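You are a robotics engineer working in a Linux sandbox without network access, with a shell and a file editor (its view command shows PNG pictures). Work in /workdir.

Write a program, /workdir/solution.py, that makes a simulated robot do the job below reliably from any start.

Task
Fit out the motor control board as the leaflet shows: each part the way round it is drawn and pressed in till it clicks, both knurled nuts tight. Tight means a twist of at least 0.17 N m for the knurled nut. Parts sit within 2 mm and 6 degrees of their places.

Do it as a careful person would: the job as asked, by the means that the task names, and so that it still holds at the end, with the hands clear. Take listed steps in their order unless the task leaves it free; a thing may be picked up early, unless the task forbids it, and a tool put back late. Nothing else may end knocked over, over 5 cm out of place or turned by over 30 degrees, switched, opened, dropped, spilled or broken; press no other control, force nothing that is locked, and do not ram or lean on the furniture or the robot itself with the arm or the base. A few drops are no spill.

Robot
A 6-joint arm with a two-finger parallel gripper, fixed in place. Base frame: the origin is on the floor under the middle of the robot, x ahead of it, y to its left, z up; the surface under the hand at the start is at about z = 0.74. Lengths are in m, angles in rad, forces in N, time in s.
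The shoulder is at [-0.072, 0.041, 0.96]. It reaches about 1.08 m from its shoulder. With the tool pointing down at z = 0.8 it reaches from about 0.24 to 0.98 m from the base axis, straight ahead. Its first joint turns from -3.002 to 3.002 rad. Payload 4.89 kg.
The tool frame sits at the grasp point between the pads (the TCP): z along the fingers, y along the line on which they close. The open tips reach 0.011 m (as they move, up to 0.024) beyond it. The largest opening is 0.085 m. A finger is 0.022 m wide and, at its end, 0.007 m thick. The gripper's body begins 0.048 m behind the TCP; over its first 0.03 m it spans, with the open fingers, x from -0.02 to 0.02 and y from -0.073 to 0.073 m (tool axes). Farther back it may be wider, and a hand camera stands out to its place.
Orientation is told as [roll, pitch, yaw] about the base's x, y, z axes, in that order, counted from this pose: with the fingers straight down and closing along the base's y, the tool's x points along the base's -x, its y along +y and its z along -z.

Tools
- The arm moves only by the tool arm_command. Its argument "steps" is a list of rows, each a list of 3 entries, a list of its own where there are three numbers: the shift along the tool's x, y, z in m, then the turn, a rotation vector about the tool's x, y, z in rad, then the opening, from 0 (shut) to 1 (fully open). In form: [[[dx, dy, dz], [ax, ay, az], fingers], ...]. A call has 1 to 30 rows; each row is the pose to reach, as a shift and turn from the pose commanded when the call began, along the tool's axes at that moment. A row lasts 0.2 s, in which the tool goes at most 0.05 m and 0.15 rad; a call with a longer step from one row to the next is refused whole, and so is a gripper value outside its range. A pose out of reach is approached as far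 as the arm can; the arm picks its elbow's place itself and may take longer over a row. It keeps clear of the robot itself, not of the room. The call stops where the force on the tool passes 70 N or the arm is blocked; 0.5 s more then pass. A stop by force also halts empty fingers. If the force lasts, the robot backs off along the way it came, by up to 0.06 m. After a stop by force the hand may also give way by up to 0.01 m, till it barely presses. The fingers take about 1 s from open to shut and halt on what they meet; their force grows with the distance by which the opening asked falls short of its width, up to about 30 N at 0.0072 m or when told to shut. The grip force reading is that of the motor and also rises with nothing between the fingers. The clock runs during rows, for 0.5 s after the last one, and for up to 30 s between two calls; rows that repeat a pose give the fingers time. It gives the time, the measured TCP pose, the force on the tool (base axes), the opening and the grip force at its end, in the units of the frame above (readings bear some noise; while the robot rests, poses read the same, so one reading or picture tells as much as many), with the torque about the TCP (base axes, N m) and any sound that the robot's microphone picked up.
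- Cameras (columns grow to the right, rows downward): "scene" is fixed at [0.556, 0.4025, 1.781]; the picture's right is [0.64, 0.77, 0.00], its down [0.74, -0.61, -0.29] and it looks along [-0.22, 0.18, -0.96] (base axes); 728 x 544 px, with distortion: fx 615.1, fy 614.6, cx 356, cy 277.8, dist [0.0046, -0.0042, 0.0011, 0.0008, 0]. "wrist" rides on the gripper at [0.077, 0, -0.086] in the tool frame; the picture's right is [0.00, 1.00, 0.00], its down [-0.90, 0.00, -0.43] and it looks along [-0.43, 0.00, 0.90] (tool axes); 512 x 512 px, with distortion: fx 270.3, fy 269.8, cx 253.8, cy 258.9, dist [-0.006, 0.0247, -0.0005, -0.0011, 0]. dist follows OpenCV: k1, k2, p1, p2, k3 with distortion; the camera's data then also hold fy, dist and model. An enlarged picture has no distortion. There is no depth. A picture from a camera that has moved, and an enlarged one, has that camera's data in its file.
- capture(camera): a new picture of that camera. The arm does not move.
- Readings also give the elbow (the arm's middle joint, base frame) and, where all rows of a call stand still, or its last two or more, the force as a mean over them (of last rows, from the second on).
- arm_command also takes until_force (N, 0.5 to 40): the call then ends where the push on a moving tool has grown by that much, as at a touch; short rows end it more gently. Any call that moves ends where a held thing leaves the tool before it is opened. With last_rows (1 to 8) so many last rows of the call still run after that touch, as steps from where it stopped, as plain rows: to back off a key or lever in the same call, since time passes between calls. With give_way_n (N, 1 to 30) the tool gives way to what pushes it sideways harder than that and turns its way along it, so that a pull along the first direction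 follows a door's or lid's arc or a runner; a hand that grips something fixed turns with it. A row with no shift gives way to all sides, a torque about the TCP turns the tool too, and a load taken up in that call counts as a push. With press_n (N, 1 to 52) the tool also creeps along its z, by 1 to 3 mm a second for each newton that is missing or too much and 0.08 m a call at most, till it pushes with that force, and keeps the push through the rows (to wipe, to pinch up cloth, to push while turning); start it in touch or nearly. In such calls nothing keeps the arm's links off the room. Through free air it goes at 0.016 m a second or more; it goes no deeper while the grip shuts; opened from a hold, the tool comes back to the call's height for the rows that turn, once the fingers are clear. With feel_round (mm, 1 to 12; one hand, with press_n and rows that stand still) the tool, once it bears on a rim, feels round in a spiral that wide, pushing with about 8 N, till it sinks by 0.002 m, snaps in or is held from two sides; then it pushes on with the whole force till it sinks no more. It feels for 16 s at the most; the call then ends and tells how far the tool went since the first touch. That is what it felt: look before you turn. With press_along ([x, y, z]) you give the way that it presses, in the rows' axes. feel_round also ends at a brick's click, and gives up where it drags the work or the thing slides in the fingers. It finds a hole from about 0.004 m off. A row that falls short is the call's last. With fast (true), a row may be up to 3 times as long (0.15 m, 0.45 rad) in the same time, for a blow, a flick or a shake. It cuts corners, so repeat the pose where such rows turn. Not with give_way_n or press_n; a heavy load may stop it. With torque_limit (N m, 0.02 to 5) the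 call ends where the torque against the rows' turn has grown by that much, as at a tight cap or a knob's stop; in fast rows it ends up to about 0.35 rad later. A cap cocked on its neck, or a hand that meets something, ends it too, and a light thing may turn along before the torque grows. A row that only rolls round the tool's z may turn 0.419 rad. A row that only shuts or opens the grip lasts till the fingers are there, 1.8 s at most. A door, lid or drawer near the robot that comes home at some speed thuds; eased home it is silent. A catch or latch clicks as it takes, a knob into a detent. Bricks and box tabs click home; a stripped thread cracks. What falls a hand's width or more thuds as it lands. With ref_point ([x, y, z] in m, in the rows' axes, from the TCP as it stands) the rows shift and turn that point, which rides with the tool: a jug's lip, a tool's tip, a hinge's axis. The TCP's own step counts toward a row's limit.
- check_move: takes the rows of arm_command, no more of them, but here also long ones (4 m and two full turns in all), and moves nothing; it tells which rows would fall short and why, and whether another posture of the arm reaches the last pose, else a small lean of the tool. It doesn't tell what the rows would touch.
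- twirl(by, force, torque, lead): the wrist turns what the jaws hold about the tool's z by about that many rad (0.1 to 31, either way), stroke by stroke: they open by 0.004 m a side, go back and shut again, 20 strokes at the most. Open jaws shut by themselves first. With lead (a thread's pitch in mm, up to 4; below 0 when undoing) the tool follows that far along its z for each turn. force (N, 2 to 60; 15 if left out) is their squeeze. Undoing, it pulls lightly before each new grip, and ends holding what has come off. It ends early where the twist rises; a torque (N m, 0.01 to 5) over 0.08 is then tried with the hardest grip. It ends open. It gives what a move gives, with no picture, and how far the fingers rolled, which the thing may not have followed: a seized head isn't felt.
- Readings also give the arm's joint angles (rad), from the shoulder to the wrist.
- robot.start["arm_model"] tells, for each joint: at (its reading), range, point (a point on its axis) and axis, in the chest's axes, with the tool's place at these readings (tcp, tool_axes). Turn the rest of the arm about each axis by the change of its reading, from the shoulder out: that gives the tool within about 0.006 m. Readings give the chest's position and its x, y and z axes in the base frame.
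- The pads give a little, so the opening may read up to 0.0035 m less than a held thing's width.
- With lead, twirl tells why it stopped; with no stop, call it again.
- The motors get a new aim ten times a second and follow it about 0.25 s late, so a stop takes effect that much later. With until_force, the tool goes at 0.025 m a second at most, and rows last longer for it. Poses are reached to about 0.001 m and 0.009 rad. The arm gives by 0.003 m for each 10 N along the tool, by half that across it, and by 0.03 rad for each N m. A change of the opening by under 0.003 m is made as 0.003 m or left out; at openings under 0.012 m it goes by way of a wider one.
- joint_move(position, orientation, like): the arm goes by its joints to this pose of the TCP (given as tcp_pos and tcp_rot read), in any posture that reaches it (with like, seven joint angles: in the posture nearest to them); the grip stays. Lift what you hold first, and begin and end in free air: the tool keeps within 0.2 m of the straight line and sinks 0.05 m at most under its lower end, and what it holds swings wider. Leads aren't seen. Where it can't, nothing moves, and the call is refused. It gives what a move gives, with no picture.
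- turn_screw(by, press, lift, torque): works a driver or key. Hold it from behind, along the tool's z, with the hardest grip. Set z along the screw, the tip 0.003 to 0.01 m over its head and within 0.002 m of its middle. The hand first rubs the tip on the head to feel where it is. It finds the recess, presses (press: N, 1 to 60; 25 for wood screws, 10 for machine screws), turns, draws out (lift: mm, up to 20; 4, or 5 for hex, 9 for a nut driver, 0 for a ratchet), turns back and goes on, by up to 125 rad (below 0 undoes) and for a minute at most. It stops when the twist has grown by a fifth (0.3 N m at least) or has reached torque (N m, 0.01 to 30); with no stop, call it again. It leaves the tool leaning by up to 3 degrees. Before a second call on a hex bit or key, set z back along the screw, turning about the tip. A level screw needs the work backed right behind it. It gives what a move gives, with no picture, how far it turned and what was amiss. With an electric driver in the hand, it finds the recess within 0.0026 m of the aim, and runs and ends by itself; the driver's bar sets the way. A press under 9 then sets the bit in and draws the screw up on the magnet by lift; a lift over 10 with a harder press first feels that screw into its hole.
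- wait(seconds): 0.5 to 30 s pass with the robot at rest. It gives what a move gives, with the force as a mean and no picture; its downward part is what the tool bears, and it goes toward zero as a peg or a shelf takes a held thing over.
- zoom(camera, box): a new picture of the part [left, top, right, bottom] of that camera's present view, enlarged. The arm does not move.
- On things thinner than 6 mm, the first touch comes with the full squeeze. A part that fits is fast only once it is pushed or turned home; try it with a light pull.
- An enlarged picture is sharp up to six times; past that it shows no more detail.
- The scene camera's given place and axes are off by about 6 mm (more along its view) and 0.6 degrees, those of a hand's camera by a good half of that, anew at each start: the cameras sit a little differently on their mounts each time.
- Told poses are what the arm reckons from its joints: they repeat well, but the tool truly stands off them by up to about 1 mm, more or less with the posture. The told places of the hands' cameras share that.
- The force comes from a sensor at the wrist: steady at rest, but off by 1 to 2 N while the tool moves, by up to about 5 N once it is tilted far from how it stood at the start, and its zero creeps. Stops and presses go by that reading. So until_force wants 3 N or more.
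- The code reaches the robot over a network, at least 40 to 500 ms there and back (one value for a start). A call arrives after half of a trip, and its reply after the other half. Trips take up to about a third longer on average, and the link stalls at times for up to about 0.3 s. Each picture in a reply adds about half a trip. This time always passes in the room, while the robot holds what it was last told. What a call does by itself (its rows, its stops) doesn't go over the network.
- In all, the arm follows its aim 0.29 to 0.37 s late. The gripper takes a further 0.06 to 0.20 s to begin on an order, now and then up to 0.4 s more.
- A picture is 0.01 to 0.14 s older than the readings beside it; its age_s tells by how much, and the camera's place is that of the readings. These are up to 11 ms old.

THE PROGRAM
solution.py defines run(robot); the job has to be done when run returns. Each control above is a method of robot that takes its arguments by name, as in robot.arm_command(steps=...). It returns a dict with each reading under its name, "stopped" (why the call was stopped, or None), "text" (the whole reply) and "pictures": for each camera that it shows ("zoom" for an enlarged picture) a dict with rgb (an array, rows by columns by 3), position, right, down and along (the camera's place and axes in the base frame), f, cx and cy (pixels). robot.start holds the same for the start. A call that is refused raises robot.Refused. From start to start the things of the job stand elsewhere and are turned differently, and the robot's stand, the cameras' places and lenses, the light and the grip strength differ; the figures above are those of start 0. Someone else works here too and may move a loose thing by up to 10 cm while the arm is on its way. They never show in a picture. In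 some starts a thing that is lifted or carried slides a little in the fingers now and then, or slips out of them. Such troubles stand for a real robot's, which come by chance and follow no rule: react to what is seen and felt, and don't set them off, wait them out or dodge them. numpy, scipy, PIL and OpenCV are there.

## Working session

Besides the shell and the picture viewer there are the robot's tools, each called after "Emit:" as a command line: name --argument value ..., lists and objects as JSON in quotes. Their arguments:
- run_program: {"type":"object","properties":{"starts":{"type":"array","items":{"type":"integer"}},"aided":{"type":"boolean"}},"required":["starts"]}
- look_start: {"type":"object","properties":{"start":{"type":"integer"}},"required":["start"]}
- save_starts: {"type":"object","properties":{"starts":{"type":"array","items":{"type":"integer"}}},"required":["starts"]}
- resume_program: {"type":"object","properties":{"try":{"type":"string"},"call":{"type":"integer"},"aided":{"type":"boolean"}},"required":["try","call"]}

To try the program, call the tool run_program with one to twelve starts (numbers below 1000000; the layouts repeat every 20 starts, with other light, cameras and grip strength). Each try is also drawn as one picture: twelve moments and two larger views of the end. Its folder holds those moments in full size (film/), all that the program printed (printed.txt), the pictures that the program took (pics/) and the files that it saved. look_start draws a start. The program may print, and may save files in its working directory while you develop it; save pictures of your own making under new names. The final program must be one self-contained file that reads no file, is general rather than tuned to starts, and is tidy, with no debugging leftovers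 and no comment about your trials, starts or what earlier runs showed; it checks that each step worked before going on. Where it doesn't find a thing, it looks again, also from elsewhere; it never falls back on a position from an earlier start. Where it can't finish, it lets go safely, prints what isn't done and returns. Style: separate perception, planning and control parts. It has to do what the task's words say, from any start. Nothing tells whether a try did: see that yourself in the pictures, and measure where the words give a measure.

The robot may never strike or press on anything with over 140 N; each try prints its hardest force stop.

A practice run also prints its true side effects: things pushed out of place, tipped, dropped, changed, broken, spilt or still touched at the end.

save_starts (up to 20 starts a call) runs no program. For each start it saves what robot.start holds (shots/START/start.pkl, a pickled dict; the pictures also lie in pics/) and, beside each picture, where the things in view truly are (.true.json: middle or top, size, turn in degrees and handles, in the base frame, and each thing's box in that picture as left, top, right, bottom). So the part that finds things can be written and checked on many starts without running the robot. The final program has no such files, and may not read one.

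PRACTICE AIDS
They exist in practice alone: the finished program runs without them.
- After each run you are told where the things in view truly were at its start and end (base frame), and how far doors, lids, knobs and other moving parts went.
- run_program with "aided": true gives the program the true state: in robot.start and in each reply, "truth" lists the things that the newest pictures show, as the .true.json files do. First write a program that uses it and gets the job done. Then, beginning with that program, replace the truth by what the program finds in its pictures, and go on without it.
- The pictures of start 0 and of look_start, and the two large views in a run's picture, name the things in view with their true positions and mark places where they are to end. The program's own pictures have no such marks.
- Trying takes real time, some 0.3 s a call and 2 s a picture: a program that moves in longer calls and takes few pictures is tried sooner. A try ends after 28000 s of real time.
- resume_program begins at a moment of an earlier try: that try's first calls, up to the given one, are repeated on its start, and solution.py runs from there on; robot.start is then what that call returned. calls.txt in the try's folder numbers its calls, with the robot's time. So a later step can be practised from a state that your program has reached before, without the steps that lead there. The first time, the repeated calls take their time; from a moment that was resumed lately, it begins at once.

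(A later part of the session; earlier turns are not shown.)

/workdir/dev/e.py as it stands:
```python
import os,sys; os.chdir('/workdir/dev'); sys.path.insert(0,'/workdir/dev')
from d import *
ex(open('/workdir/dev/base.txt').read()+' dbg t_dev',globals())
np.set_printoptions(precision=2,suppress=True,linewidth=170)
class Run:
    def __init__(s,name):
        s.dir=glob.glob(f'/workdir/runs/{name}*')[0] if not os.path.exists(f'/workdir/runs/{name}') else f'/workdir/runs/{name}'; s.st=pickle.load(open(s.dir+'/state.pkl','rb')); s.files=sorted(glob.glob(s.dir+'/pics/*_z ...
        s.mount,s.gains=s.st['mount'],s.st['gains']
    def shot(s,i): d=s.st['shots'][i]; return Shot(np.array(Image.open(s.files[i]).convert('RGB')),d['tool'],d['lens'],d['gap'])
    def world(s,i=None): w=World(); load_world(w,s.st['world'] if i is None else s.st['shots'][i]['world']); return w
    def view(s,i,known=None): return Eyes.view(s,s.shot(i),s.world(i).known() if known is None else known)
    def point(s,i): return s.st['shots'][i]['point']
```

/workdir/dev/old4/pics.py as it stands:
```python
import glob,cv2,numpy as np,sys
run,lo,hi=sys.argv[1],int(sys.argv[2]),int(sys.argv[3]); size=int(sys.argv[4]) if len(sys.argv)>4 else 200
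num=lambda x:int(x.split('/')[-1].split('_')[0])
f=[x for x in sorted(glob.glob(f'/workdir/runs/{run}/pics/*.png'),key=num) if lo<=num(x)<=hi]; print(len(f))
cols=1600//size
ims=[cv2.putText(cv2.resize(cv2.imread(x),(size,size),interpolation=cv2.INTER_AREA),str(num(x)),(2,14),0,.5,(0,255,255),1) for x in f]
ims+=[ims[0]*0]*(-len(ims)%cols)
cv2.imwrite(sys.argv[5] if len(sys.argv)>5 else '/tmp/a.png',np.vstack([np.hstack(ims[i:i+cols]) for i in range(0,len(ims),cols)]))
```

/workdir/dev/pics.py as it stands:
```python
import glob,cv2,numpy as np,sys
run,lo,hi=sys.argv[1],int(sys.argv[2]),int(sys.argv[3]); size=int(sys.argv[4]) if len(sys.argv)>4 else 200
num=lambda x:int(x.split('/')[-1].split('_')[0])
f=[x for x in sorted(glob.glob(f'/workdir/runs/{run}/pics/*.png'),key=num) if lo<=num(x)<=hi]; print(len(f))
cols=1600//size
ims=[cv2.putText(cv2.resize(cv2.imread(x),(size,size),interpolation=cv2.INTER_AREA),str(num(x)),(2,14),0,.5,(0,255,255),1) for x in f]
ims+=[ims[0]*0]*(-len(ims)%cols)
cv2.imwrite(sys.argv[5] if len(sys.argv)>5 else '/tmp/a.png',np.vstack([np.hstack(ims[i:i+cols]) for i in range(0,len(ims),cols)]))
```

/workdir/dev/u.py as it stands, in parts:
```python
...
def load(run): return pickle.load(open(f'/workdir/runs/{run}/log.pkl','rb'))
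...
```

```bash
cd /workdir/dev && for s in 3 9; do sed -n '/SETUP DONE/,$p' ../runs/030_start$s/notes.txt | grep -v "press\|gauge\|fixture\|steady\|twirl" | cut -c1-150 | head -24; echo; done; python3 final.py && cp /workdir/solution.py final_v2.py
```

```text
[p107 c334 t761] SETUP DONE
[p120 c360 t804] inspect [494.7 163.5 753.4] 3 fan bridge fit(s5.87 c2.48 e0.95 sh0.84 [508.4 167.5 760.8] tilt 95)
[p120 c360 t804] ==== 14 fan bridge lean -45 50 left 0 False 40.00 50.00 8.31 peak MB 390
[p121 c363 t812] sight fit(s6.91 c2.62 e0.98 sh1.14 [508.2 166.6 759.9] tilt 95) [-0.2 -0.9  0.2] 0.11 -10.84
[p122 c365 t816] sight fit(s6.39 c2.34 e0.96 sh1.09 [508.2 166.5 759.6] tilt 95) [ 0.  -0.1 -0.3] 0.28 -10.23
[p122 c367 t820] gripped 39.60 40.00 [-2.2 -1.7 -3.5]
[p123 c369 t823] watch [-1.   0.  -1.1] [-0.   0.2  0.1]
[p124 c371 t829] watch [ 0.  0. -0.] [-0.  0. -0.]
[p124 c375 t837] down False 1.84 [0.4 0.2 1.2]
[p124 c378 t842] ==== 14 fan bridge lean 0 0 left -1 True 40.00 50.00 0.57 peak MB 390
[p125 c381 t848] sight fit(s7.03 c2.75 e0.98 sh1.14 [533.4 208.6 738.7] tilt 0) [2.8 1.2 0.3] 0.39 -10.94
[p125 c383 t851] TROUBLE the part has shifted
[p128 c390 t861] inspect [533.4 208.6 746.7] 3 fan bridge fit(s7.08 c2.70 e0.98 sh1.17 [532.9 208.7 739.8] tilt 0)
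[p128 c390 t861] ==== 14 fan bridge lean 0 0 left -1 True 40.00 50.00 0.58 peak MB 390
[p129 c392 t867] sight fit(s6.92 c2.73 e0.95 sh1.14 [533.4 206.1 738.8] tilt 0) [ 0.5 -2.6  0.2] 0.20 -10.72
[p130 c394 t871] sight fit(s6.65 c2.71 e0.94 sh1.07 [533.6 206.1 738.7] tilt 0) [ 0.1 -0.  -0. ] 0.13 -10.40
[p130 c396 t875] gripped 39.60 40.00 [-0.8 -0.2  0.3]
[p131 c398 t878] watch [-1.5  0.  -1.4] [-0.  -0.1 -0.3]
[p132 c400 t881] watch [ 0. -0.  0.] [-0.1 -0.   0. ]
[p133 c403 t884] watch [ 0.  0. -0.] [ 0.  0. -0.]
[p147 c443 t950] inspect [582.4 229.6 753.4] 3 knurled nut fit(s5.55 c2.09 e0.69 sh1.33 [579.2 235.3 749.6] tilt 180)
[p150 c450 t968] inspect [578.4 177.6 753.4] 3 knurled nut fit(s4.70 c1.39 e0.80 sh1.06 [573.4 180.  753.3] tilt 91)
[p150 c450 t968] ==== 15 knurled nut lean 51 -40 left 0 False 24.00 34.00 8.54 peak MB 390
[p150 c455 t984] gripped 24.50 24.00 [ 1.5 -0.  -0.8]

[p108 c326 t728] SETUP DONE
[p121 c352 t776] inspect [574.8 130.3 754.3] 3 fan bridge fit(s5.94 c2.46 e0.95 sh0.88 [579.1 119.9 761.7] tilt 95)
[p121 c352 t776] ==== 14 fan bridge lean -45 50 left 0 False 40.00 50.00 8.31 peak MB 393
[p122 c355 t782] sight fit(s6.60 c2.41 e0.96 sh1.14 [579.  119.8 761.5] tilt 95) [-0.1 -0.1  0.8] 0.05 -10.46
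[p123 c357 t786] sight fit(s6.19 c2.19 e0.94 sh1.10 [578.9 119.9 761.4] tilt 95) [-0.2  0.1 -0.1] 0.20 -9.96
[p123 c359 t791] gripped 39.60 40.00 [-0.  1.  1.]
[p124 c361 t794] watch [ 0.6  0.1 -0.2] [-0.4  0.1  0.3]
[p125 c363 t798] watch [0.1 0.  0. ] [ 0.1  0.  -0.1]
[p125 c366 t803] down True 20.49 [0. 0. 0.]
[p125 c367 t805] TROUBLE the spot is not free
[p125 c374 t822] down True 22.43 [0. 0. 0.]
[p128 c383 t836] inspect [578.8 126.3 747.3] 3 fan bridge fit(s6.67 c2.54 e0.93 sh1.16 [578.2 128.6 752.4] tilt 9)
[p128 c383 t836] ==== 14 fan bridge lean 9 0 left -1 True 40.00 50.00 0.50 peak MB 393
[p129 c386 t846] sight fit(s6.61 c2.57 e0.93 sh1.12 [577.9 128.6 751.9] tilt 9) [-0.3  0.   0.5] 0.05 -10.33
[p130 c388 t850] sight fit(s6.86 c2.73 e0.95 sh1.12 [577.8 128.9 752.1] tilt 9) [-0.   0.3  0.1] 0.18 -10.67
[p130 c390 t855] gripped 39.60 40.00 [-0.6 -0.2  0.2]
[p131 c392 t858] watch [ 0.9 -0.1 -0. ] [-0.1  0.  -0.3]
[p132 c394 t864] watch [-0.  -0.  -0.1] [ 0.  0. -0.]
[p133 c397 t867] watch [ 0.1 -0.  -0. ] [-0.  0.  0.]
[p148 c437 t940] inspect [507.1 158.4 754.3] 3 knurled nut fit(s4.67 c1.53 e0.76 sh1.07 [512.1 159.6 755.3] tilt 90)
[p151 c443 t950] inspect [571.1 186.4 754.3] 3 knurled nut fit(s5.50 c2.12 e0.66 sh1.35 [564.9 185.3 751.3] tilt 179)
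[p151 c443 t950] ==== 15 knurled nut lean -40 50 left 0 False 24.00 34.00 8.12 peak MB 393
[p151 c448 t966] graze [ 0.   0.  -4.5]
[p151 c449 t968] gripped 24.00 24.00 [0.8 0.1 0.5]

unused globals ['_']
unused local look {'T'}
unused local clarity {'T'}
unused attrs []
lines 2709 longest 120
```

Emit:
run_program --starts '[110,111,112,113,114,115,116,117,118,119]'

```text
start 110: the program ran to its end; ended at 2692 s after 1141 calls; force stops 0; side effects: none; picture: runs/031_start110/film.png
truly, at the start (base frame, m): control board chassis middle [0.315, 0.688, 0.771], turned 0.0 degrees; fan bridge middle [0.722, 0.775, 0.756], turned 22.0 degrees; motor driver middle [0.011, 0.629, 0.756], turned -119.0 degrees; terminal block middle [0.161, 0.591, 0.754], turned 41.0 degrees; motor driver middle [0.033, 0.547, 0.751], turned -43.0 degrees; terminal block middle [0.056, 0.688, 0.754], turned -165.0 degrees; motor driver middle [0.14, 0.534, 0.751], turned -23.0 degrees; terminal block middle [0.091, 0.731, 0.754], turned -147.0 degrees; motor driver middle [0.135, 0.67, 0.756], turned 159.0 degrees; terminal block middle [0.46, 0.546, 0.746], turned 156.0 degrees; flat fuse middle [0.607, 0.615, 0.75], turned 173.0 degrees; flat fuse middle [0.41, 0.571, 0.742], turned -162.0 degrees; flat fuse middle [0.512, 0.799, 0.75], turned -11.0 degrees; relay middle [0.356, 0.579, 0.753], turned -50.0 degrees; processor card middle [-0.016, 0.744, 0.756], turned -10.0 degrees; radio card middle [0.125, 0.765, 0.768], turned 0.0 degrees
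truly, at the end (base frame, m): control board chassis middle [0.315, 0.688, 0.771], turned 0.0 degrees; fan bridge middle [0.295, 0.693, 0.794], turned -180.0 degrees; motor driver middle [0.247, 0.694, 0.767], turned 0.0 degrees; terminal block middle [0.247, 0.732, 0.769], turned 0.0 degrees; motor driver middle [0.343, 0.694, 0.767], turned 0.0 degrees; terminal block middle [0.343, 0.732, 0.769], turned 0.0 degrees; motor driver middle [0.311, 0.694, 0.767], turned 0.0 degrees; terminal block middle [0.311, 0.732, 0.769], turned 0.0 degrees; motor driver middle [0.279, 0.694, 0.767], turned 0.0 degrees; terminal block middle [0.279, 0.732, 0.769], turned 0.0 degrees; flat fuse middle [0.393, 0.734, 0.766], turned -180.0 degrees; flat fuse middle [0.393, 0.707, 0.766], turned -180.0 degrees; flat fuse middle [0.393, 0.68, 0.766], turned -180.0 degrees; relay middle [0.387, 0.647, 0.771], turned 0.0 degrees; processor card middle [0.259, 0.65, 0.767], turned 0.0 degrees; radio card middle [0.323, 0.649, 0.776], turned 0.0 degrees
Trouble with the motor driver: the jaws did not close on the part.
All parts are home and both nuts are tight.

start 111: the program ran to its end; ended at 3400 s after 1453 calls; force stops 0; side effects: none; picture: runs/031_start111/film.png
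truly, at the start (base frame, m): control board chassis middle [0.638, -0.215, 0.771], turned -90.0 degrees; fan bridge middle [0.489, -0.557, 0.748], turned 113.0 degrees; motor driver middle [0.5, 0.077, 0.751], turned -139.0 degrees; terminal block middle [0.554, 0.012, 0.754], turned 3.0 degrees; motor driver middle [0.519, 0.17, 0.751], turned 144.0 degrees; terminal block middle [0.652, 0.058, 0.762], turned -90.0 degrees; motor driver middle [0.717, 0.123, 0.756], turned 5.0 degrees; terminal block middle [0.699, 0.015, 0.754], turned -67.0 degrees; motor driver middle [0.489, 0.0, 0.751], turned 178.0 degrees; terminal block middle [0.61, -0.064, 0.754], turned -134.0 degrees; flat fuse middle [0.868, -0.468, 0.742], turned -163.0 degrees; flat fuse middle [0.521, -0.305, 0.742], turned -76.0 degrees; flat fuse middle [0.673, -0.591, 0.75], turned -102.0 degrees; relay middle [0.619, -0.393, 0.761], turned 12.0 degrees; processor card middle [0.716, 0.076, 0.761], turned -90.0 degrees; radio card middle [0.715, -0.025, 0.768], turned -90.0 degrees
truly, at the end (base frame, m): control board chassis middle [0.638, -0.215, 0.771], turned -90.0 degrees; fan bridge middle [0.643, -0.195, 0.794], turned 91.0 degrees; motor driver middle [0.643, -0.179, 0.767], turned -90.0 degrees; terminal block middle [0.682, -0.242, 0.769], turned -90.0 degrees; motor driver middle [0.644, -0.243, 0.767], turned -90.0 degrees; terminal block middle [0.681, -0.146, 0.769], turned -89.0 degrees; motor driver middle [0.643, -0.147, 0.767], turned -90.0 degrees; terminal block middle [0.681, -0.178, 0.769], turned -89.0 degrees; motor driver middle [0.644, -0.211, 0.767], turned -90.0 degrees; terminal block middle [0.682, -0.21, 0.769], turned -90.0 degrees; flat fuse middle [0.684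, -0.292, 0.766], turned 90.0 degrees; flat fuse middle [0.657, -0.293, 0.766], turned -90.0 degrees; flat fuse middle [0.63, -0.293, 0.766], turned 90.0 degrees; relay middle [0.597, -0.287, 0.772], turned -90.0 degrees; processor card middle [0.599, -0.158, 0.767], turned -90.0 degrees; radio card middle [0.599, -0.223, 0.775], turned -90.0 degrees
Trouble with the motor driver: the part does not sit in the jaws as it should.
Trouble with the terminal block: the fingers met something.
Trouble with the blue fuse: the fingers met something.
Trouble with the blue fuse: the fingers met something.
Trouble with the red fuse: the fingers met something.
Trouble with the red fuse: the fingers met something.
Trouble with the red fuse: the fingers met something.
Trouble with the red fuse: the fingers met something.
Trouble with the red fuse: the part does not lie as it did.
Trouble with the red fuse: the fingers met something.
Trouble with the red fuse: the fingers met something.
Trouble with the red fuse: the fingers met something.
Trouble with the red fuse: the fingers met something.
Trouble with the red fuse: the fingers met something.
Trouble with the red fuse: the fingers met something.
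Trouble with the red fuse: the fingers met something.
Trouble with the red fuse: the fingers met something.
Trouble with the red fuse: the fingers met something.
Trouble with the red fuse: the fingers met something.
Trouble with the red fuse: the fingers met something.
Trouble with the red fuse: the fingers met something.
Trouble with the red fuse: the fingers met something.
Trouble with the relay: the part does not lie as it did.
Trouble with the knurled nut: the part slipped from the fingers.
All parts are home and both nuts are tight.

start 112: the program ran to its end; ended at 2535 s after 1200 calls; force stops 0; side effects: none; picture: runs/031_start112/film.png
truly, at the start (base frame, m): control board chassis middle [0.675, 0.37, 0.771], turned -43.0 degrees; fan bridge middle [0.943, 0.139, 0.756], turned -47.0 degrees; motor driver middle [0.401, 0.459, 0.751], turned -17.0 degrees; terminal block middle [0.451, 0.612, 0.762], turned -45.0 degrees; motor driver middle [0.33, 0.572, 0.75], turned -142.0 degrees; terminal block middle [0.496, 0.529, 0.754], turned 71.0 degrees; motor driver middle [0.455, 0.416, 0.748], turned 134.0 degrees; terminal block middle [0.564, 0.578, 0.754], turned 15.0 degrees; motor driver middle [0.472, 0.395, 0.751], turned -156.0 degrees; terminal block middle [0.58, 0.306, 0.746], turned 155.0 degrees; flat fuse middle [0.807, 0.385, 0.742], turned 74.0 degrees; flat fuse middle [0.546, 0.342, 0.742], turned -91.0 degrees; flat fuse middle [0.957, 0.194, 0.75], turned -110.0 degrees; relay middle [0.674, 0.203, 0.753], turned 79.0 degrees; processor card middle [0.467, 0.659, 0.756], turned -69.0 degrees; radio card middle [0.594, 0.559, 0.768], turned -45.0 degrees
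truly, at the end (base frame, m): control board chassis middle [0.675, 0.37, 0.771], turned -43.0 degrees; fan bridge middle [0.663, 0.388, 0.794], turned 137.0 degrees; motor driver middle [0.653, 0.399, 0.767], turned -43.0 degrees; terminal block middle [0.655, 0.448, 0.769], turned -43.0 degrees; motor driver middle [0.699, 0.355, 0.767], turned -43.0 degrees; terminal block middle [0.678, 0.427, 0.769], turned -43.0 degrees; motor driver middle [0.629, 0.42, 0.767], turned -43.0 degrees; terminal block middle [0.725, 0.383, 0.769], turned -43.0 degrees; motor driver middle [0.676, 0.377, 0.767], turned -43.0 degrees; terminal block middle [0.702, 0.405, 0.769], turned -42.0 degrees; flat fuse middle [0.763, 0.35, 0.766], turned -43.0 degrees; flat fuse middle [0.745, 0.33, 0.766], turned 137.0 degrees; flat fuse middle [0.727, 0.311, 0.766], turned 137.0 degrees; relay middle [0.7, 0.291, 0.771], turned -43.0 degrees; processor card middle [0.608, 0.38, 0.768], turned -43.0 degrees; radio card middle [0.654, 0.336, 0.775], turned -43.0 degrees
Trouble with the motor driver: the part slipped from the fingers.
Trouble with the motor driver: the part slipped from the fingers.
Trouble with the processor card: the part slipped from the fingers.
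Trouble with the red fuse: the part slipped from the fingers.
All parts are home and both nuts are tight.

start 113: the program ran to its end; ended at 2844 s after 1126 calls; force stops 0; side effects: none; picture: runs/031_start113/film.png
truly, at the start (base frame, m): control board chassis middle [0.709, 0.264, 0.771], turned -45.0 degrees; fan bridge middle [0.996, 0.041, 0.756], turned 37.0 degrees; motor driver middle [0.359, 0.437, 0.751], turned 174.0 degrees; terminal block middle [0.456, 0.202, 0.746], turned 14.0 degrees; motor driver middle [0.391, 0.486, 0.75], turned 14.0 degrees; terminal block middle [0.526, 0.467, 0.762], turned -45.0 degrees; motor driver middle [0.643, 0.399, 0.756], turned -67.0 degrees; terminal block middle [0.595, 0.431, 0.754], turned 126.0 degrees; motor driver middle [0.556, 0.223, 0.751], turned -163.0 degrees; terminal block middle [0.656, 0.114, 0.746], turned -94.0 degrees; flat fuse middle [0.88, -0.001, 0.75], turned 139.0 degrees; flat fuse middle [0.575, 0.245, 0.742], turned 96.0 degrees; flat fuse middle [0.804, -0.048, 0.742], turned -153.0 degrees; relay middle [0.713, 0.049, 0.753], turned 67.0 degrees; processor card middle [0.521, 0.541, 0.756], turned 92.0 degrees; radio card middle [0.629, 0.453, 0.768], turned -45.0 degrees
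truly, at the end (base frame, m): control board chassis middle [0.709, 0.264, 0.771], turned -45.0 degrees; fan bridge middle [0.698, 0.282, 0.794], turned 135.0 degrees; motor driver middle [0.688, 0.293, 0.767], turned -45.0 degrees; motor driver middle [0.733, 0.248, 0.767], turned -45.0 degrees; terminal block middle [0.692, 0.343, 0.769], turned -45.0 degrees; motor driver middle [0.666, 0.316, 0.767], turned -45.0 degrees; terminal block middle [0.76, 0.275, 0.769], turned -45.0 degrees; motor driver middle [0.711, 0.271, 0.767], turned -45.0 degrees; terminal block middle [0.737, 0.298, 0.769], turned -45.0 degrees; flat fuse middle [0.797, 0.241, 0.766], turned -45.0 degrees; flat fuse middle [0.778, 0.222, 0.766], turned -45.0 degrees; flat fuse middle [0.759, 0.203, 0.766], turned 135.0 degrees; relay middle [0.731, 0.184, 0.772], turned -45.0 degrees; processor card middle [0.643, 0.277, 0.768], turned -45.0 degrees; radio card middle [0.687, 0.23, 0.775], turned -45.0 degrees; knurled nut middle [0.749, 0.233, 0.797], turned 90.0 degrees
All parts are home and both nuts are tight.

start 114: the program ran to its end; ended at 2415 s after 1125 calls; force stops 0; side effects: none; picture: runs/031_start114/film.png
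truly, at the start (base frame, m): control board chassis middle [0.315, 0.688, 0.771], turned 0.0 degrees; fan bridge middle [0.7, 0.706, 0.752], turned -85.0 degrees; motor driver middle [-0.068, 0.61, 0.751], turned -92.0 degrees; terminal block middle [0.196, 0.533, 0.746], turned -136.0 degrees; motor driver middle [0.01, 0.523, 0.751], turned -9.0 degrees; terminal block middle [0.066, 0.716, 0.754], turned 88.0 degrees; motor driver middle [-0.034, 0.72, 0.756], turned 155.0 degrees; terminal block middle [0.098, 0.702, 0.762], turned 90.0 degrees; motor driver middle [0.084, 0.557, 0.751], turned 116.0 degrees; terminal block middle [0.16, 0.749, 0.754], turned -174.0 degrees; flat fuse middle [0.579, 0.877, 0.742], turned -178.0 degrees; flat fuse middle [0.466, 0.536, 0.742], turned -17.0 degrees; flat fuse middle [0.641, 0.801, 0.75], turned -102.0 degrees; relay middle [0.309, 0.559, 0.753], turned 168.0 degrees; processor card middle [0.025, 0.766, 0.761], turned 0.0 degrees; radio card middle [0.125, 0.765, 0.768], turned 0.0 degrees
truly, at the end (base frame, m): control board chassis middle [0.315, 0.688, 0.771], turned 0.0 degrees; fan bridge middle [0.295, 0.693, 0.794], turned 180.0 degrees; motor driver middle [0.343, 0.694, 0.767], turned 0.0 degrees; terminal block middle [0.279, 0.732, 0.769], turned 0.0 degrees; motor driver middle [0.279, 0.694, 0.767], turned 0.0 degrees; terminal block middle [0.311, 0.732, 0.769], turned 0.0 degrees; motor driver middle [0.247, 0.694, 0.767], turned 0.0 degrees; terminal block middle [0.247, 0.732, 0.769], turned 0.0 degrees; motor driver middle [0.311, 0.694, 0.767], turned 0.0 degrees; terminal block middle [0.343, 0.732, 0.769], turned 0.0 degrees; flat fuse middle [0.393, 0.734, 0.766], turned 0.0 degrees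; flat fuse middle [0.394, 0.707, 0.766], turned 180.0 degrees; flat fuse middle [0.394, 0.68, 0.766], turned 180.0 degrees; relay middle [0.387, 0.647, 0.771], turned 0.0 degrees; processor card middle [0.259, 0.65, 0.767], turned 0.0 degrees; radio card middle [0.324, 0.649, 0.775], turned 0.0 degrees
Trouble with the red fuse: a pose is out of reach.
All parts are home and both nuts are tight.

start 115: the program ran to its end; ended at 1934 s after 915 calls; force stops 0; side effects: pcb terminal2 on the floor; picture: runs/031_start115/film.png
truly, at the start (base frame, m): control board chassis middle [0.679, 0.319, 0.771], turned 48.0 degrees; fan bridge middle [0.846, -0.025, 0.753], turned -178.0 degrees; motor driver middle [0.361, 0.456, 0.751], turned -78.0 degrees; terminal block middle [0.479, 0.277, 0.746], turned 99.0 degrees; motor driver middle [0.402, 0.485, 0.751], turned -21.0 degrees; terminal block middle [0.583, 0.537, 0.754], turned 127.0 degrees; motor driver middle [0.477, 0.447, 0.756], turned -165.0 degrees; terminal block middle [0.525, 0.518, 0.754], turned 152.0 degrees; motor driver middle [0.434, 0.428, 0.751], turned 149.0 degrees; terminal block middle [0.641, 0.464, 0.754], turned 23.0 degrees; flat fuse middle [1.056, 0.332, 0.742], turned -51.0 degrees; flat fuse middle [0.825, 0.214, 0.75], turned 88.0 degrees; flat fuse middle [0.764, 0.058, 0.746], turned 178.0 degrees; relay middle [0.693, 0.136, 0.755], turned -158.0 degrees; processor card middle [0.47, 0.536, 0.756], turned -142.0 degrees; radio card middle [0.629, 0.523, 0.768], turned -45.0 degrees
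truly, at the end (base frame, m): control board chassis middle [0.679, 0.319, 0.771], turned 49.0 degrees; fan bridge middle [0.846, -0.025, 0.753], turned -178.0 degrees; motor driver middle [0.65, 0.296, 0.767], turned 49.0 degrees; terminal block middle [0.601, 0.297, 0.769], turned 48.0 degrees; motor driver middle [0.692, 0.343, 0.768], turned 49.0 degrees; terminal block middle [0.643, 0.345, 0.769], turned 49.0 degrees; motor driver middle [0.629, 0.272, 0.767], turned 49.0 degrees; motor driver middle [0.672, 0.32, 0.767], turned 49.0 degrees; terminal block middle [0.622, 0.321, 0.769], turned 48.0 degrees; flat fuse middle [1.056, 0.332, 0.742], turned -51.0 degrees; flat fuse middle [0.825, 0.214, 0.75], turned 88.0 degrees; flat fuse middle [0.764, 0.058, 0.746], turned 178.0 degrees; relay middle [0.693, 0.136, 0.755], turned -158.0 degrees; knurled nut middle [0.901, 0.164, 0.755], turned 124.0 degrees; knurled nut middle [0.972, 0.128, 0.755], turned 100.0 degrees; module board middle [0.543, 0.515, 0.748], turned -45.0 degrees
Trouble with the motor driver: the part has shifted.
Trouble with the terminal block: the jaws did not close on the part.
Trouble with the terminal block: the part slipped from the fingers.
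Stopped, since no terminal block is to be found.
Not fitted: terminal block, radio card, processor card, yellow fuse, blue fuse, red fuse, relay, fan bridge, knurled nut, knurled nut.

start 116: the program ran to its end; ended at 2398 s after 1143 calls; force stops 0; side effects: none; picture: runs/031_start116/film.png
truly, at the start (base frame, m): control board chassis middle [0.315, 0.738, 0.771], turned 0.0 degrees; fan bridge middle [0.56, 0.814, 0.763], turned 0.0 degrees; motor driver middle [-0.073, 0.704, 0.748], turned -151.0 degrees; terminal block middle [0.171, 0.78, 0.754], turned 177.0 degrees; motor driver middle [0.035, 0.608, 0.748], turned 162.0 degrees; terminal block middle [0.054, 0.774, 0.754], turned -121.0 degrees; motor driver middle [0.104, 0.577, 0.751], turned -81.0 degrees; terminal block middle [0.121, 0.696, 0.754], turned 176.0 degrees; motor driver middle [0.099, 0.62, 0.75], turned 10.0 degrees; terminal block middle [0.357, 0.626, 0.746], turned -95.0 degrees; flat fuse middle [0.558, 0.605, 0.742], turned 33.0 degrees; flat fuse middle [0.426, 0.699, 0.75], turned -92.0 degrees; flat fuse middle [0.614, 0.864, 0.746], turned -171.0 degrees; relay middle [0.46, 0.627, 0.758], turned -97.0 degrees; processor card middle [0.025, 0.816, 0.761], turned 0.0 degrees; radio card middle [0.125, 0.815, 0.768], turned 0.0 degrees
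truly, at the end (base frame, m): control board chassis middle [0.315, 0.738, 0.771], turned 0.0 degrees; fan bridge middle [0.295, 0.743, 0.794], turned -180.0 degrees; motor driver middle [0.279, 0.744, 0.767], turned 0.0 degrees; terminal block middle [0.343, 0.782, 0.769], turned 0.0 degrees; motor driver middle [0.247, 0.744, 0.767], turned 0.0 degrees; terminal block middle [0.311, 0.782, 0.769], turned 0.0 degrees; motor driver middle [0.343, 0.744, 0.767], turned 0.0 degrees; terminal block middle [0.279, 0.782, 0.769], turned 0.0 degrees; motor driver middle [0.311, 0.744, 0.767], turned 0.0 degrees; terminal block middle [0.247, 0.782, 0.769], turned 0.0 degrees; flat fuse middle [0.393, 0.784, 0.766], turned 0.0 degrees; flat fuse middle [0.393, 0.757, 0.766], turned 0.0 degrees; flat fuse middle [0.393, 0.73, 0.766], turned 180.0 degrees; relay middle [0.387, 0.696, 0.772], turned 0.0 degrees; processor card middle [0.258, 0.7, 0.767], turned 0.0 degrees; radio card middle [0.323, 0.699, 0.775], turned 0.0 degrees
Trouble with the motor driver: the part does not sit in the jaws as it should.
Trouble with the motor driver: the part slipped from the fingers.
Trouble with the motor driver: the part slipped from the fingers.
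Trouble with the terminal block: the part slipped from the fingers.
All parts are home and both nuts are tight.

start 117: the program ran to its end; ended at 2522 s after 1112 calls; force stops 0; side effects: none; picture: runs/031_start117/film.png
truly, at the start (base frame, m): control board chassis middle [0.709, 0.334, 0.771], turned -45.0 degrees; fan bridge middle [0.936, 0.21, 0.763], turned -46.0 degrees; motor driver middle [0.417, 0.439, 0.751], turned 96.0 degrees; terminal block middle [0.494, 0.302, 0.746], turned 87.0 degrees; motor driver middle [0.362, 0.474, 0.751], turned -35.0 degrees; terminal block middle [0.547, 0.504, 0.754], turned -52.0 degrees; motor driver middle [0.539, 0.307, 0.751], turned -78.0 degrees; terminal block middle [0.571, 0.53, 0.754], turned -93.0 degrees; motor driver middle [0.616, 0.482, 0.756], turned 159.0 degrees; terminal block middle [0.44, 0.401, 0.746], turned 115.0 degrees; flat fuse middle [1.016, 0.279, 0.742], turned -81.0 degrees; flat fuse middle [0.594, 0.101, 0.742], turned 120.0 degrees; flat fuse middle [0.874, 0.03, 0.75], turned 21.0 degrees; relay middle [0.687, 0.212, 0.753], turned -38.0 degrees; processor card middle [0.587, 0.445, 0.756], turned 74.0 degrees; radio card middle [0.629, 0.523, 0.768], turned -45.0 degrees
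truly, at the end (base frame, m): control board chassis middle [0.709, 0.334, 0.771], turned -45.0 degrees; fan bridge middle [0.699, 0.353, 0.794], turned -45.0 degrees; motor driver middle [0.733, 0.319, 0.767], turned -45.0 degrees; terminal block middle [0.715, 0.391, 0.769], turned -45.0 degrees; motor driver middle [0.71, 0.341, 0.767], turned -45.0 degrees; terminal block middle [0.737, 0.368, 0.769], turned -45.0 degrees; motor driver middle [0.688, 0.364, 0.767], turned -45.0 degrees; terminal block middle [0.76, 0.345, 0.769], turned -45.0 degrees; motor driver middle [0.665, 0.386, 0.767], turned -45.0 degrees; terminal block middle [0.692, 0.413, 0.769], turned -45.0 degrees; flat fuse middle [0.797, 0.312, 0.766], turned -45.0 degrees; flat fuse middle [0.778, 0.292, 0.766], turned -45.0 degrees; flat fuse middle [0.759, 0.273, 0.766], turned 135.0 degrees; relay middle [0.731, 0.254, 0.771], turned -45.0 degrees; processor card middle [0.642, 0.347, 0.767], turned -45.0 degrees; radio card middle [0.687, 0.301, 0.775], turned -45.0 degrees
Trouble with the motor driver: the arm fell short.
All parts are home and both nuts are tight.

start 118: the program ran to its end; ended at 2498 s after 1180 calls; force stops 0; side effects: none; picture: runs/031_start118/film.png
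truly, at the start (base frame, m): control board chassis middle [0.638, 0.335, 0.771], turned -90.0 degrees; fan bridge middle [0.715, 0.027, 0.762], turned 75.0 degrees; motor driver middle [0.555, 0.598, 0.756], turned 11.0 degrees; terminal block middle [0.686, 0.686, 0.754], turned -55.0 degrees; motor driver middle [0.491, 0.686, 0.751], turned -161.0 degrees; terminal block middle [0.681, 0.546, 0.754], turned -150.0 degrees; motor driver middle [0.508, 0.409, 0.751], turned 127.0 degrees; terminal block middle [0.619, 0.589, 0.754], turned -17.0 degrees; motor driver middle [0.62, 0.512, 0.756], turned 56.0 degrees; terminal block middle [0.468, 0.589, 0.746], turned 85.0 degrees; flat fuse middle [0.593, 0.055, 0.75], turned 175.0 degrees; flat fuse middle [0.519, 0.32, 0.742], turned 22.0 degrees; flat fuse middle [0.814, 0.06, 0.742], turned 122.0 degrees; relay middle [0.524, 0.194, 0.758], turned 180.0 degrees; processor card middle [0.622, 0.666, 0.756], turned 107.0 degrees; radio card middle [0.715, 0.525, 0.768], turned -90.0 degrees
truly, at the end (base frame, m): control board chassis middle [0.638, 0.335, 0.771], turned -90.0 degrees; fan bridge middle [0.644, 0.354, 0.794], turned 90.0 degrees; motor driver middle [0.644, 0.403, 0.767], turned -90.0 degrees; terminal block middle [0.682, 0.371, 0.769], turned -90.0 degrees; motor driver middle [0.644, 0.307, 0.767], turned -90.0 degrees; terminal block middle [0.682, 0.307, 0.769], turned -90.0 degrees; motor driver middle [0.644, 0.339, 0.767], turned -90.0 degrees; terminal block middle [0.682, 0.403, 0.769], turned -90.0 degrees; motor driver middle [0.644, 0.371, 0.767], turned -90.0 degrees; terminal block middle [0.682, 0.339, 0.769], turned -90.0 degrees; flat fuse middle [0.684, 0.257, 0.766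], turned -90.0 degrees; flat fuse middle [0.657, 0.257, 0.766], turned -90.0 degrees; flat fuse middle [0.63, 0.257, 0.766], turned 90.0 degrees; relay middle [0.597, 0.263, 0.772], turned -90.0 degrees; processor card middle [0.6, 0.392, 0.768], turned -90.0 degrees; radio card middle [0.599, 0.327, 0.775], turned -90.0 degrees
Trouble with the motor driver: the part slipped from the fingers.
Trouble with the processor card: the part slipped from the fingers.
Trouble with the relay: the part slipped from the fingers.
Trouble with the knurled nut: the part does not sit in the jaws as it should.
All parts are home and both nuts are tight.

start 119: the program ran to its end; ended at 2739 s after 1033 calls; force stops 0; side effects: none; picture: runs/031_start119/film.png
truly, at the start (base frame, m): control board chassis middle [0.315, 0.588, 0.771], turned 0.0 degrees; fan bridge middle [0.593, 0.471, 0.752], turned -2.0 degrees; motor driver middle [-0.011, 0.459, 0.748], turned -31.0 degrees; terminal block middle [0.126, 0.463, 0.75], turned -139.0 degrees; motor driver middle [0.012, 0.514, 0.756], turned -21.0 degrees; terminal block middle [0.092, 0.573, 0.754], turned -96.0 degrees; motor driver middle [0.247, 0.482, 0.751], turned 113.0 degrees; terminal block middle [0.081, 0.617, 0.754], turned 129.0 degrees; motor driver middle [0.156, 0.658, 0.756], turned -82.0 degrees; terminal block middle [0.069, 0.502, 0.754], turned -18.0 degrees; flat fuse middle [0.42, 0.702, 0.742], turned 171.0 degrees; flat fuse middle [0.342, 0.491, 0.742], turned -65.0 degrees; flat fuse middle [0.688, 0.65, 0.746], turned 111.0 degrees; relay middle [0.457, 0.538, 0.761], turned 101.0 degrees; processor card middle [0.025, 0.665, 0.761], turned 0.0 degrees; radio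 card middle [0.125, 0.664, 0.768], turned 0.0 degrees
truly, at the end (base frame, m): control board chassis middle [0.315, 0.587, 0.771], turned 0.0 degrees; fan bridge middle [0.296, 0.593, 0.794], turned 0.0 degrees; motor driver middle [0.279, 0.593, 0.767], turned 0.0 degrees; motor driver middle [0.247, 0.593, 0.767], turned 0.0 degrees; terminal block middle [0.311, 0.631, 0.769], turned 0.0 degrees; motor driver middle [0.343, 0.593, 0.767], turned 0.0 degrees; terminal block middle [0.343, 0.631, 0.769], turned 0.0 degrees; motor driver middle [0.311, 0.593, 0.767], turned 0.0 degrees; terminal block middle [0.279, 0.631, 0.769], turned 0.0 degrees; flat fuse middle [0.393, 0.634, 0.766], turned 0.0 degrees; flat fuse middle [0.393, 0.607, 0.766], turned -180.0 degrees; flat fuse middle [0.393, 0.58, 0.766], turned -180.0 degrees; relay middle [0.387, 0.547, 0.772], turned 0.0 degrees; processor card middle [0.259, 0.549, 0.768], turned 0.0 degrees; radio card middle [0.323, 0.549, 0.775], turned 0.0 degrees; knurled nut middle [0.225, 0.593, 0.797], turned 45.0 degrees
All parts are home and both nuts are tight.
```

```bash
cd /workdir/runs/031_start115 && ls . film | head -40 && cat printed.txt && wc -l calls.txt && sed -n 1,3p calls.txt && cat ../../dev/fr.py
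```

```text
.:
calls.txt
film
film.png
pics
printed.txt
solution.py

film:
00_0s.png
01_55s.png
02_101s.png
03_176s.png
04_293s.png
05_465s.png
06_644s.png
07_890s.png
08_1097s.png
09_1354s.png
10_1590s.png
11_1934s.png
Trouble with the motor driver: the part has shifted.
Trouble with the terminal block: the jaws did not close on the part.
Trouble with the terminal block: the part slipped from the fingers.
Stopped, since no terminal block is to be found.
Not fitted: terminal block, radio card, processor card, yellow fuse, blue fuse, red fuse, relay, fan bridge, knurled nut, knurled nut.
915 calls.txt
1 0.1 s capture
2 4.9 s arm_command
3 5.1 s zoom
exec(open('/workdir/dev/e.py').read())
import json
class FRun:
    """a run of the final build, from its pictures alone"""
    def __init__(s,name,x,y,deg):
        s.dir=f'/workdir/runs/{name}'; num=lambda f:int(os.path.basename(f).split('_')[0])
        s.files={num(f):f for f in sorted(glob.glob(s.dir+'/pics/*_zoom.png'),key=num)}; s.ids=list(s.files)
        cachef=f'/tmp/cal_{name}.pkl'
        if os.path.exists(cachef): s.mount,s.gains,s.board=pickle.load(open(cachef,'rb')); return
        k=next(k for k in range(len(s.ids)) if np.allclose(s.shot(s.ids[k]).tool,s.shot(s.ids[k+1]).tool,atol=4e-4))
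        fly=s.ids[:k-4]; boards=[i for i in s.ids[k-4:k]]
        s.mount,s.gains=MOUNT,balance([s.shot(i).rgb for i in fly if i not in boards])
        s.mount,s.board=calibrate(MOUNT,flat_pose([x,y,.74],deg*DEG),[s.view(i) for i in boards],[s.view(i,gap=.05) for i in s.ids[k:k+2]],.05)
        pickle.dump((s.mount,s.gains,s.board),open(cachef,'wb'))
    def shot(s,i,gap=FULL_GAP):
        j=json.load(open(s.files[i][:-4]+'.json'))
        return Shot(np.array(Image.open(s.files[i]).convert('RGB')),camera_pose(j)@inv(MOUNT),(j['f'],j['cx'],j['cy']),gap)
    def view(s,i,known=(),gap=FULL_GAP): return Eyes.view(s,s.shot(i,gap),known)
```

View /workdir/runs/031_start115/film.png

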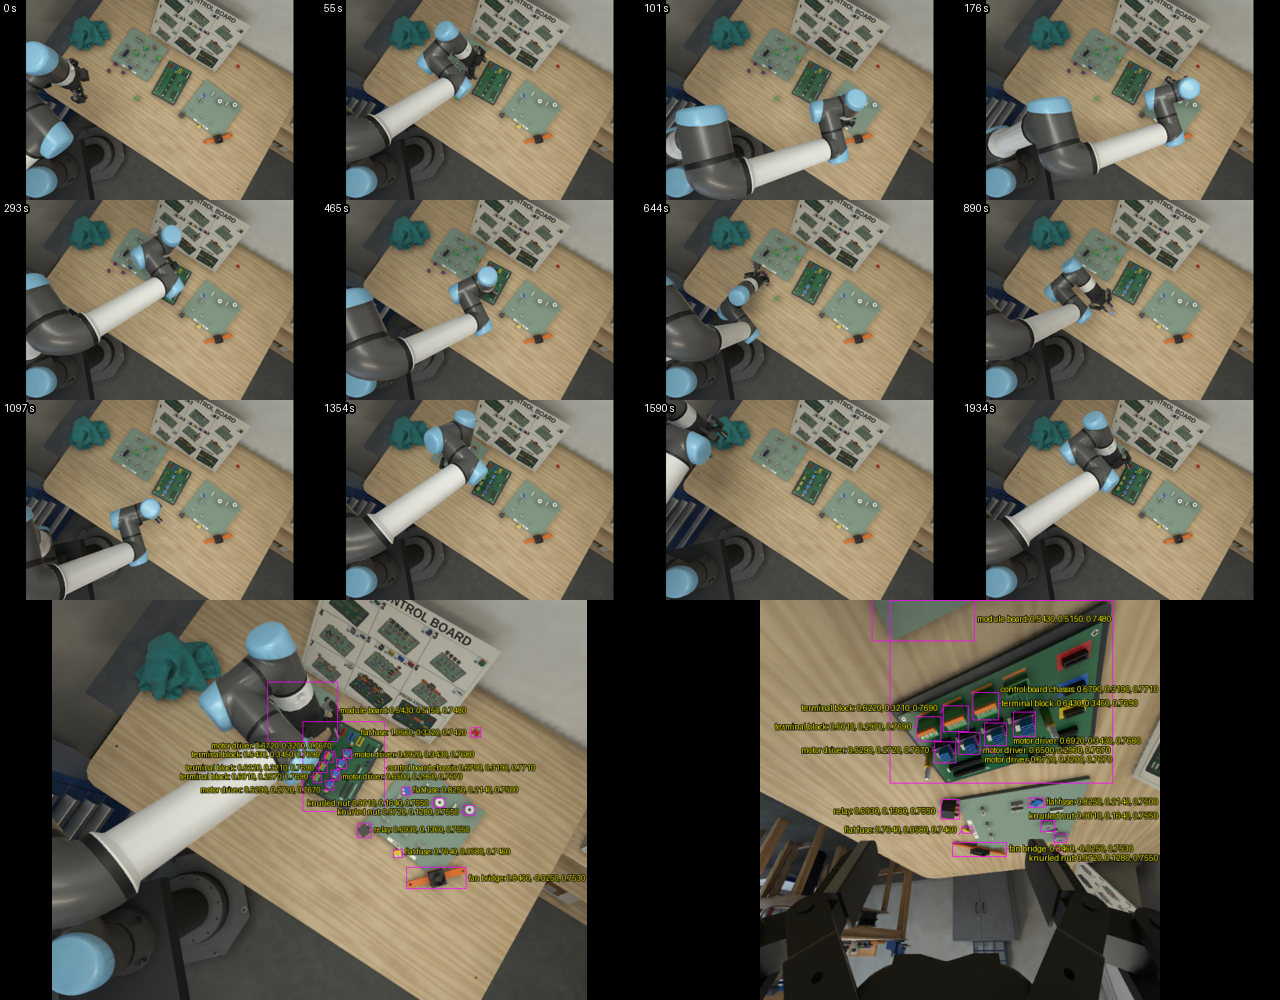

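```bash
cd /workdir/dev && awk '$2>860 && $2<1090' ../runs/031_start115/calls.txt | awk '{printf "%s:%s:%s ", $1,$2,substr($4,1,1)}'; echo; ls ../runs/031_start115/pics | head -4; cat ../runs/031_start115/pics/$(ls ../runs/031_start115/pics | grep json | sed -n 5p); python3 - <<'EOF'
import glob,json,numpy as np,os
calls=[l.split() for l in open('/workdir/runs/031_start115/calls.txt')]
z=[c for c in calls if c[3] in('zoom','capture')]
f=sorted([x for x in glob.glob('/workdir/runs/031_start115/pics/*.json') if 'zoom' in x],key=lambda x:int(os.path.basename(x).split('_')[0]))
zz=[c for c in calls if c[3]=='zoom']
print(len(f),len(zz))
for x,c in zip(f,zz):
    if 860<float(c[1])<1120:
        j=json.load(open(x)); print(os.path.basename(x)[:4],c[0],c[1],np.round(j['position'],3),np.round(j['along'],2))
EOF
```

```text
384:863.2:a 385:863.4:z 386:865.9:a 387:867.8:a 388:870.6:a 389:870.8:z 390:874.9:a 391:875.1:z 392:878.5:a 393:880.0:a 394:882.3:a 395:884.0:a 396:885.5:a 397:887.4:a 398:889.6:a 399:891.3:a 400:896.2:a 401:896.4:z 402:900.9:a 403:901.1:z 404:903.5:a 405:905.4:a 406:908.3:a 407:908.5:z 408:911.3:a 409:911.5:z 410:913.4:a 411:915.3:a 412:915.5:z 413:917.5:a 414:917.7:z 415:919.4:a 416:920.9:a 417:922.3:a 418:923.8:a 419:925.3:a 420:926.8:a 421:928.2:a 422:929.7:a 423:931.2:a 424:932.7:a 425:934.2:a 426:935.7:a 427:937.2:a 428:938.6:a 429:940.1:a 430:941.6:a 431:943.1:a 432:944.6:a 433:946.1:a 434:947.6:a 435:949.0:a 436:950.5:a 437:952.2:a 438:954.5:a 439:954.7:z 440:957.6:a 441:961.1:a 442:961.3:z 443:966.0:a 444:966.1:z 445:968.8:a 446:970.7:a 447:973.6:a 448:973.8:z 449:978.8:a 450:979.0:z 451:982.6:a 452:984.1:a 453:986.6:a 454:988.3:a 455:989.9:a 456:991.4:a 457:993.3:a 458:995.5:a 459:997.8:a 460:1000.3:a 461:1000.5:z 462:1004.9:a 463:1005.1:z 464:1007.8:a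 465:1009.7:a 466:1012.5:a 467:1012.7:z 468:1015.2:a 469:1015.4:z 470:1017.3:a 471:1019.2:a 472:1019.4:z 473:1021.1:a 474:1022.6:a 475:1024.8:a 476:1026.5:a 477:1028.0:a 478:1029.5:a 479:1031.0:a 480:1032.4:a 481:1033.9:a 482:1035.4:a 483:1036.9:a 484:1038.4:a 485:1039.9:a 486:1041.8:a 487:1044.0:a 488:1044.2:z 489:1046.8:a 490:1052.7:a 491:1052.9:z 492:1057.3:a 493:1057.5:z 494:1060.2:a 495:1062.1:a 496:1065.0:a 497:1065.2:z 498:1069.8:a 499:1070.0:z 500:1073.8:a 501:1075.2:a 502:1077.6:a 503:1079.3:a 504:1080.8:a 505:1082.5:a 506:1084.7:a 507:1087.0:a 
000_scene.json
000_scene.png
000_wrist.json
000_wrist.png
{"position": [0.878, 0.2593, 1.1692], "right": [0.9855, -0.1694, 0.0021], "down": [-0.1538, -0.8897, 0.4299], "along": [-0.071, -0.4241, -0.9029], "f": 480.6, "cx": 248.0, "cy": 434.7, "age_s": 0.089}300 300
433_ 385 863.4 [0.614 0.062 0.78 ] [-0.49  0.83 -0.28]
437_ 389 870.8 [0.613 0.062 0.81 ] [-0.49  0.83 -0.27]
439_ 391 875.1 [0.521 0.213 0.924] [ 0.22 -0.35 -0.91]
450_ 401 896.4 [0.476 0.14  0.918] [ 0.37  0.22 -0.9 ]
452_ 403 901.1 [0.475 0.141 0.872] [ 0.37  0.21 -0.9 ]
456_ 407 908.5 [0.475 0.141 0.903] [ 0.37  0.21 -0.9 ]
458_ 409 911.5 [0.642 0.285 0.934] [ 0.28  0.33 -0.9 ]
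461_ 412 915.5 [0.641 0.284 0.889] [ 0.28  0.33 -0.9 ]
463_ 414 917.7 [0.642 0.284 0.891] [ 0.28  0.33 -0.9 ]
489_ 439 954.7 [0.64  0.284 0.923] [ 0.28  0.32 -0.9 ]
492_ 442 961.3 [0.501 0.28  0.94 ] [-0.34 -0.04 -0.94]
494_ 444 966.1 [0.502 0.278 0.893] [-0.34 -0.04 -0.94]
498_ 448 973.8 [0.502 0.28  0.924] [-0.34 -0.05 -0.94]
500_ 450 979.0 [0.473 0.297 0.816] [ 0.48 -0.81 -0.34]
512_ 461 1000.5 [0.505 0.243 0.918] [ 0.21 -0.37 -0.9 ]
514_ 463 1005.1 [0.505 0.244 0.873] [ 0.21 -0.37 -0.9 ]
518_ 467 1012.7 [0.505 0.244 0.904] [ 0.21 -0.36 -0.91]
520_ 469 1015.4 [0.544 0.346 0.934] [ 0.32 -0.28 -0.9 ]
523_ 472 1019.4 [0.544 0.346 0.89 ] [ 0.32 -0.28 -0.9 ]
540_ 488 1044.2 [0.544 0.345 0.922] [ 0.32 -0.28 -0.91]
543_ 491 1052.9 [0.69  0.346 0.868] [-0.32  0.77 -0.56]
545_ 493 1057.5 [0.69  0.346 0.824] [-0.32  0.76 -0.56]
549_ 497 1065.2 [0.69  0.346 0.853] [-0.33  0.76 -0.56]
551_ 499 1070.0 [0.512 0.229 0.92 ] [ 0.28 -0.49 -0.83]
561_ 509 1092.9 [0.476 0.138 0.917] [ 0.37  0.22 -0.9 ]
564_ 511 1097.3 [0.474 0.138 0.873] [ 0.37  0.22 -0.9 ]
568_ 515 1105.2 [0.474 0.141 0.904] [ 0.37  0.21 -0.91]
570_ 517 1108.0 [0.568 0.262 0.933] [ 0.29  0.32 -0.9 ]
573_ 520 1112.0 [0.569 0.261 0.888] [ 0.3   0.33 -0.9 ]
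```

```bash
cd /workdir/dev && python3 - <<'EOF'
import glob,json,numpy as np,os
calls=[l.split() for l in open('/workdir/runs/031_start115/calls.txt')]
f=sorted([x for x in glob.glob('/workdir/runs/031_start115/pics/*.json') if 'zoom' in x],key=lambda x:int(os.path.basename(x).split('_')[0]))
zz=[c for c in calls if c[3]=='zoom']
for x,c in zip(f,zz):
    if 1112<float(c[1])<1300:
        j=json.load(open(x)); print(os.path.basename(x)[:4],c[0],c[1],np.round(j['position'],3),np.round(j['along'],2))
EOF
awk '$2>1130 && $2<1290' ../runs/031_start115/calls.txt | awk '{printf "%s:%s:%s ", $1,$2,substr($4,1,1)}'; python3 pics.py 031_start115 573 680 200
```

```text
591_ 538 1139.5 [0.569 0.263 0.921] [ 0.29  0.32 -0.9 ]
594_ 541 1148.8 [0.584 0.628 0.855] [-0.42 -0.8  -0.42]
596_ 543 1153.5 [0.583 0.628 0.809] [-0.42 -0.8  -0.42]
604_ 550 1166.2 [0.571 0.609 0.916] [-0.37 -0.74 -0.57]
606_ 552 1170.6 [0.42  0.513 0.915] [ 0.51 -0.39 -0.76]
608_ 554 1175.2 [0.58  0.426 0.915] [ 0.2   0.38 -0.9 ]
610_ 556 1177.4 [0.528 0.494 0.99 ] [ 0.19  0.39 -0.9 ]
612_ 558 1179.7 [0.442 0.383 0.915] [ 0.3   0.58 -0.76]
614_ 560 1183.8 [0.595 0.477 0.915] [-0.52  0.39 -0.76]
617_ 563 1193.2 [0.435 0.563 0.916] [-0.08 -0.64 -0.76]
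619_ 565 1200.0 [0.522 0.492 0.92 ] [ 0.33  0.26 -0.91]
621_ 567 1204.5 [0.521 0.49  0.874] [ 0.34  0.26 -0.9 ]
625_ 571 1212.3 [0.521 0.49  0.903] [ 0.35  0.26 -0.9 ]
627_ 573 1216.6 [0.503 0.245 0.896] [ 0.22 -0.37 -0.9 ]
639_ 584 1237.6 [0.56  0.148 0.937] [-0.21  0.36 -0.91]
641_ 586 1242.3 [0.56  0.147 0.892] [-0.21  0.37 -0.91]
645_ 590 1250.0 [0.56  0.148 0.922] [-0.22  0.37 -0.9 ]
647_ 592 1254.0 [0.477 0.296 0.826] [ 0.45 -0.79 -0.42]
657_ 602 1276.0 [0.608 0.214 0.918] [-0.38 -0.21 -0.9 ]
659_ 604 1280.6 [0.607 0.216 0.873] [-0.38 -0.21 -0.9 ]
664_ 608 1288.2 [0.606 0.216 0.903] [-0.37 -0.21 -0.91]
666_ 610 1291.3 [0.692 0.404 0.934] [-0.28 -0.34 -0.9 ]
669_ 613 1295.3 [0.692 0.403 0.888] [-0.28 -0.35 -0.9 ]
532:1130.9:a 533:1132.4:a 534:1133.9:a 535:1135.4:a 536:1137.0:a 537:1139.3:a 538:1139.5:z 539:1142.1:a 540:1148.6:a 541:1148.8:z 542:1153.3:a 543:1153.5:z 544:1156.1:a 545:1158.2:a 546:1160.7:a 547:1163.2:a 548:1164.3:a 549:1166.0:a 550:1166.2:z 551:1170.4:a 552:1170.6:z 553:1175.0:a 554:1175.2:z 555:1177.2:a 556:1177.4:z 557:1179.5:a 558:1179.7:z 559:1183.7:a 560:1183.8:z 561:1190.8:a 562:1192.9:a 563:1193.2:z 564:1199.8:a 565:1200.0:z 566:1204.3:a 567:1204.5:z 568:1207.4:a 569:1209.3:a 570:1212.2:a 571:1212.3:z 572:1216.4:a 573:1216.6:z 574:1220.0:a 575:1221.5:a 576:1224.0:a 577:1225.6:a 578:1227.2:a 579:1228.7:a 580:1230.4:a 581:1232.7:a 582:1234.8:a 583:1237.4:a 584:1237.6:z 585:1242.1:a 586:1242.3:z 587:1245.0:a 588:1246.9:a 589:1249.8:a 590:1250.0:z 591:1253.8:a 592:1254.0:z 593:1257.6:a 594:1259.1:a 595:1261.7:a 596:1263.4:a 597:1264.9:a 598:1266.6:a 599:1268.8:a 600:1271.1:a 601:1275.8:a 602:1276.0:z 603:1280.4:a 604:1280.6:z 605:1283.3:a 606:1285.2:a 607:1288.0:a 608:1288.2:z 24
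```

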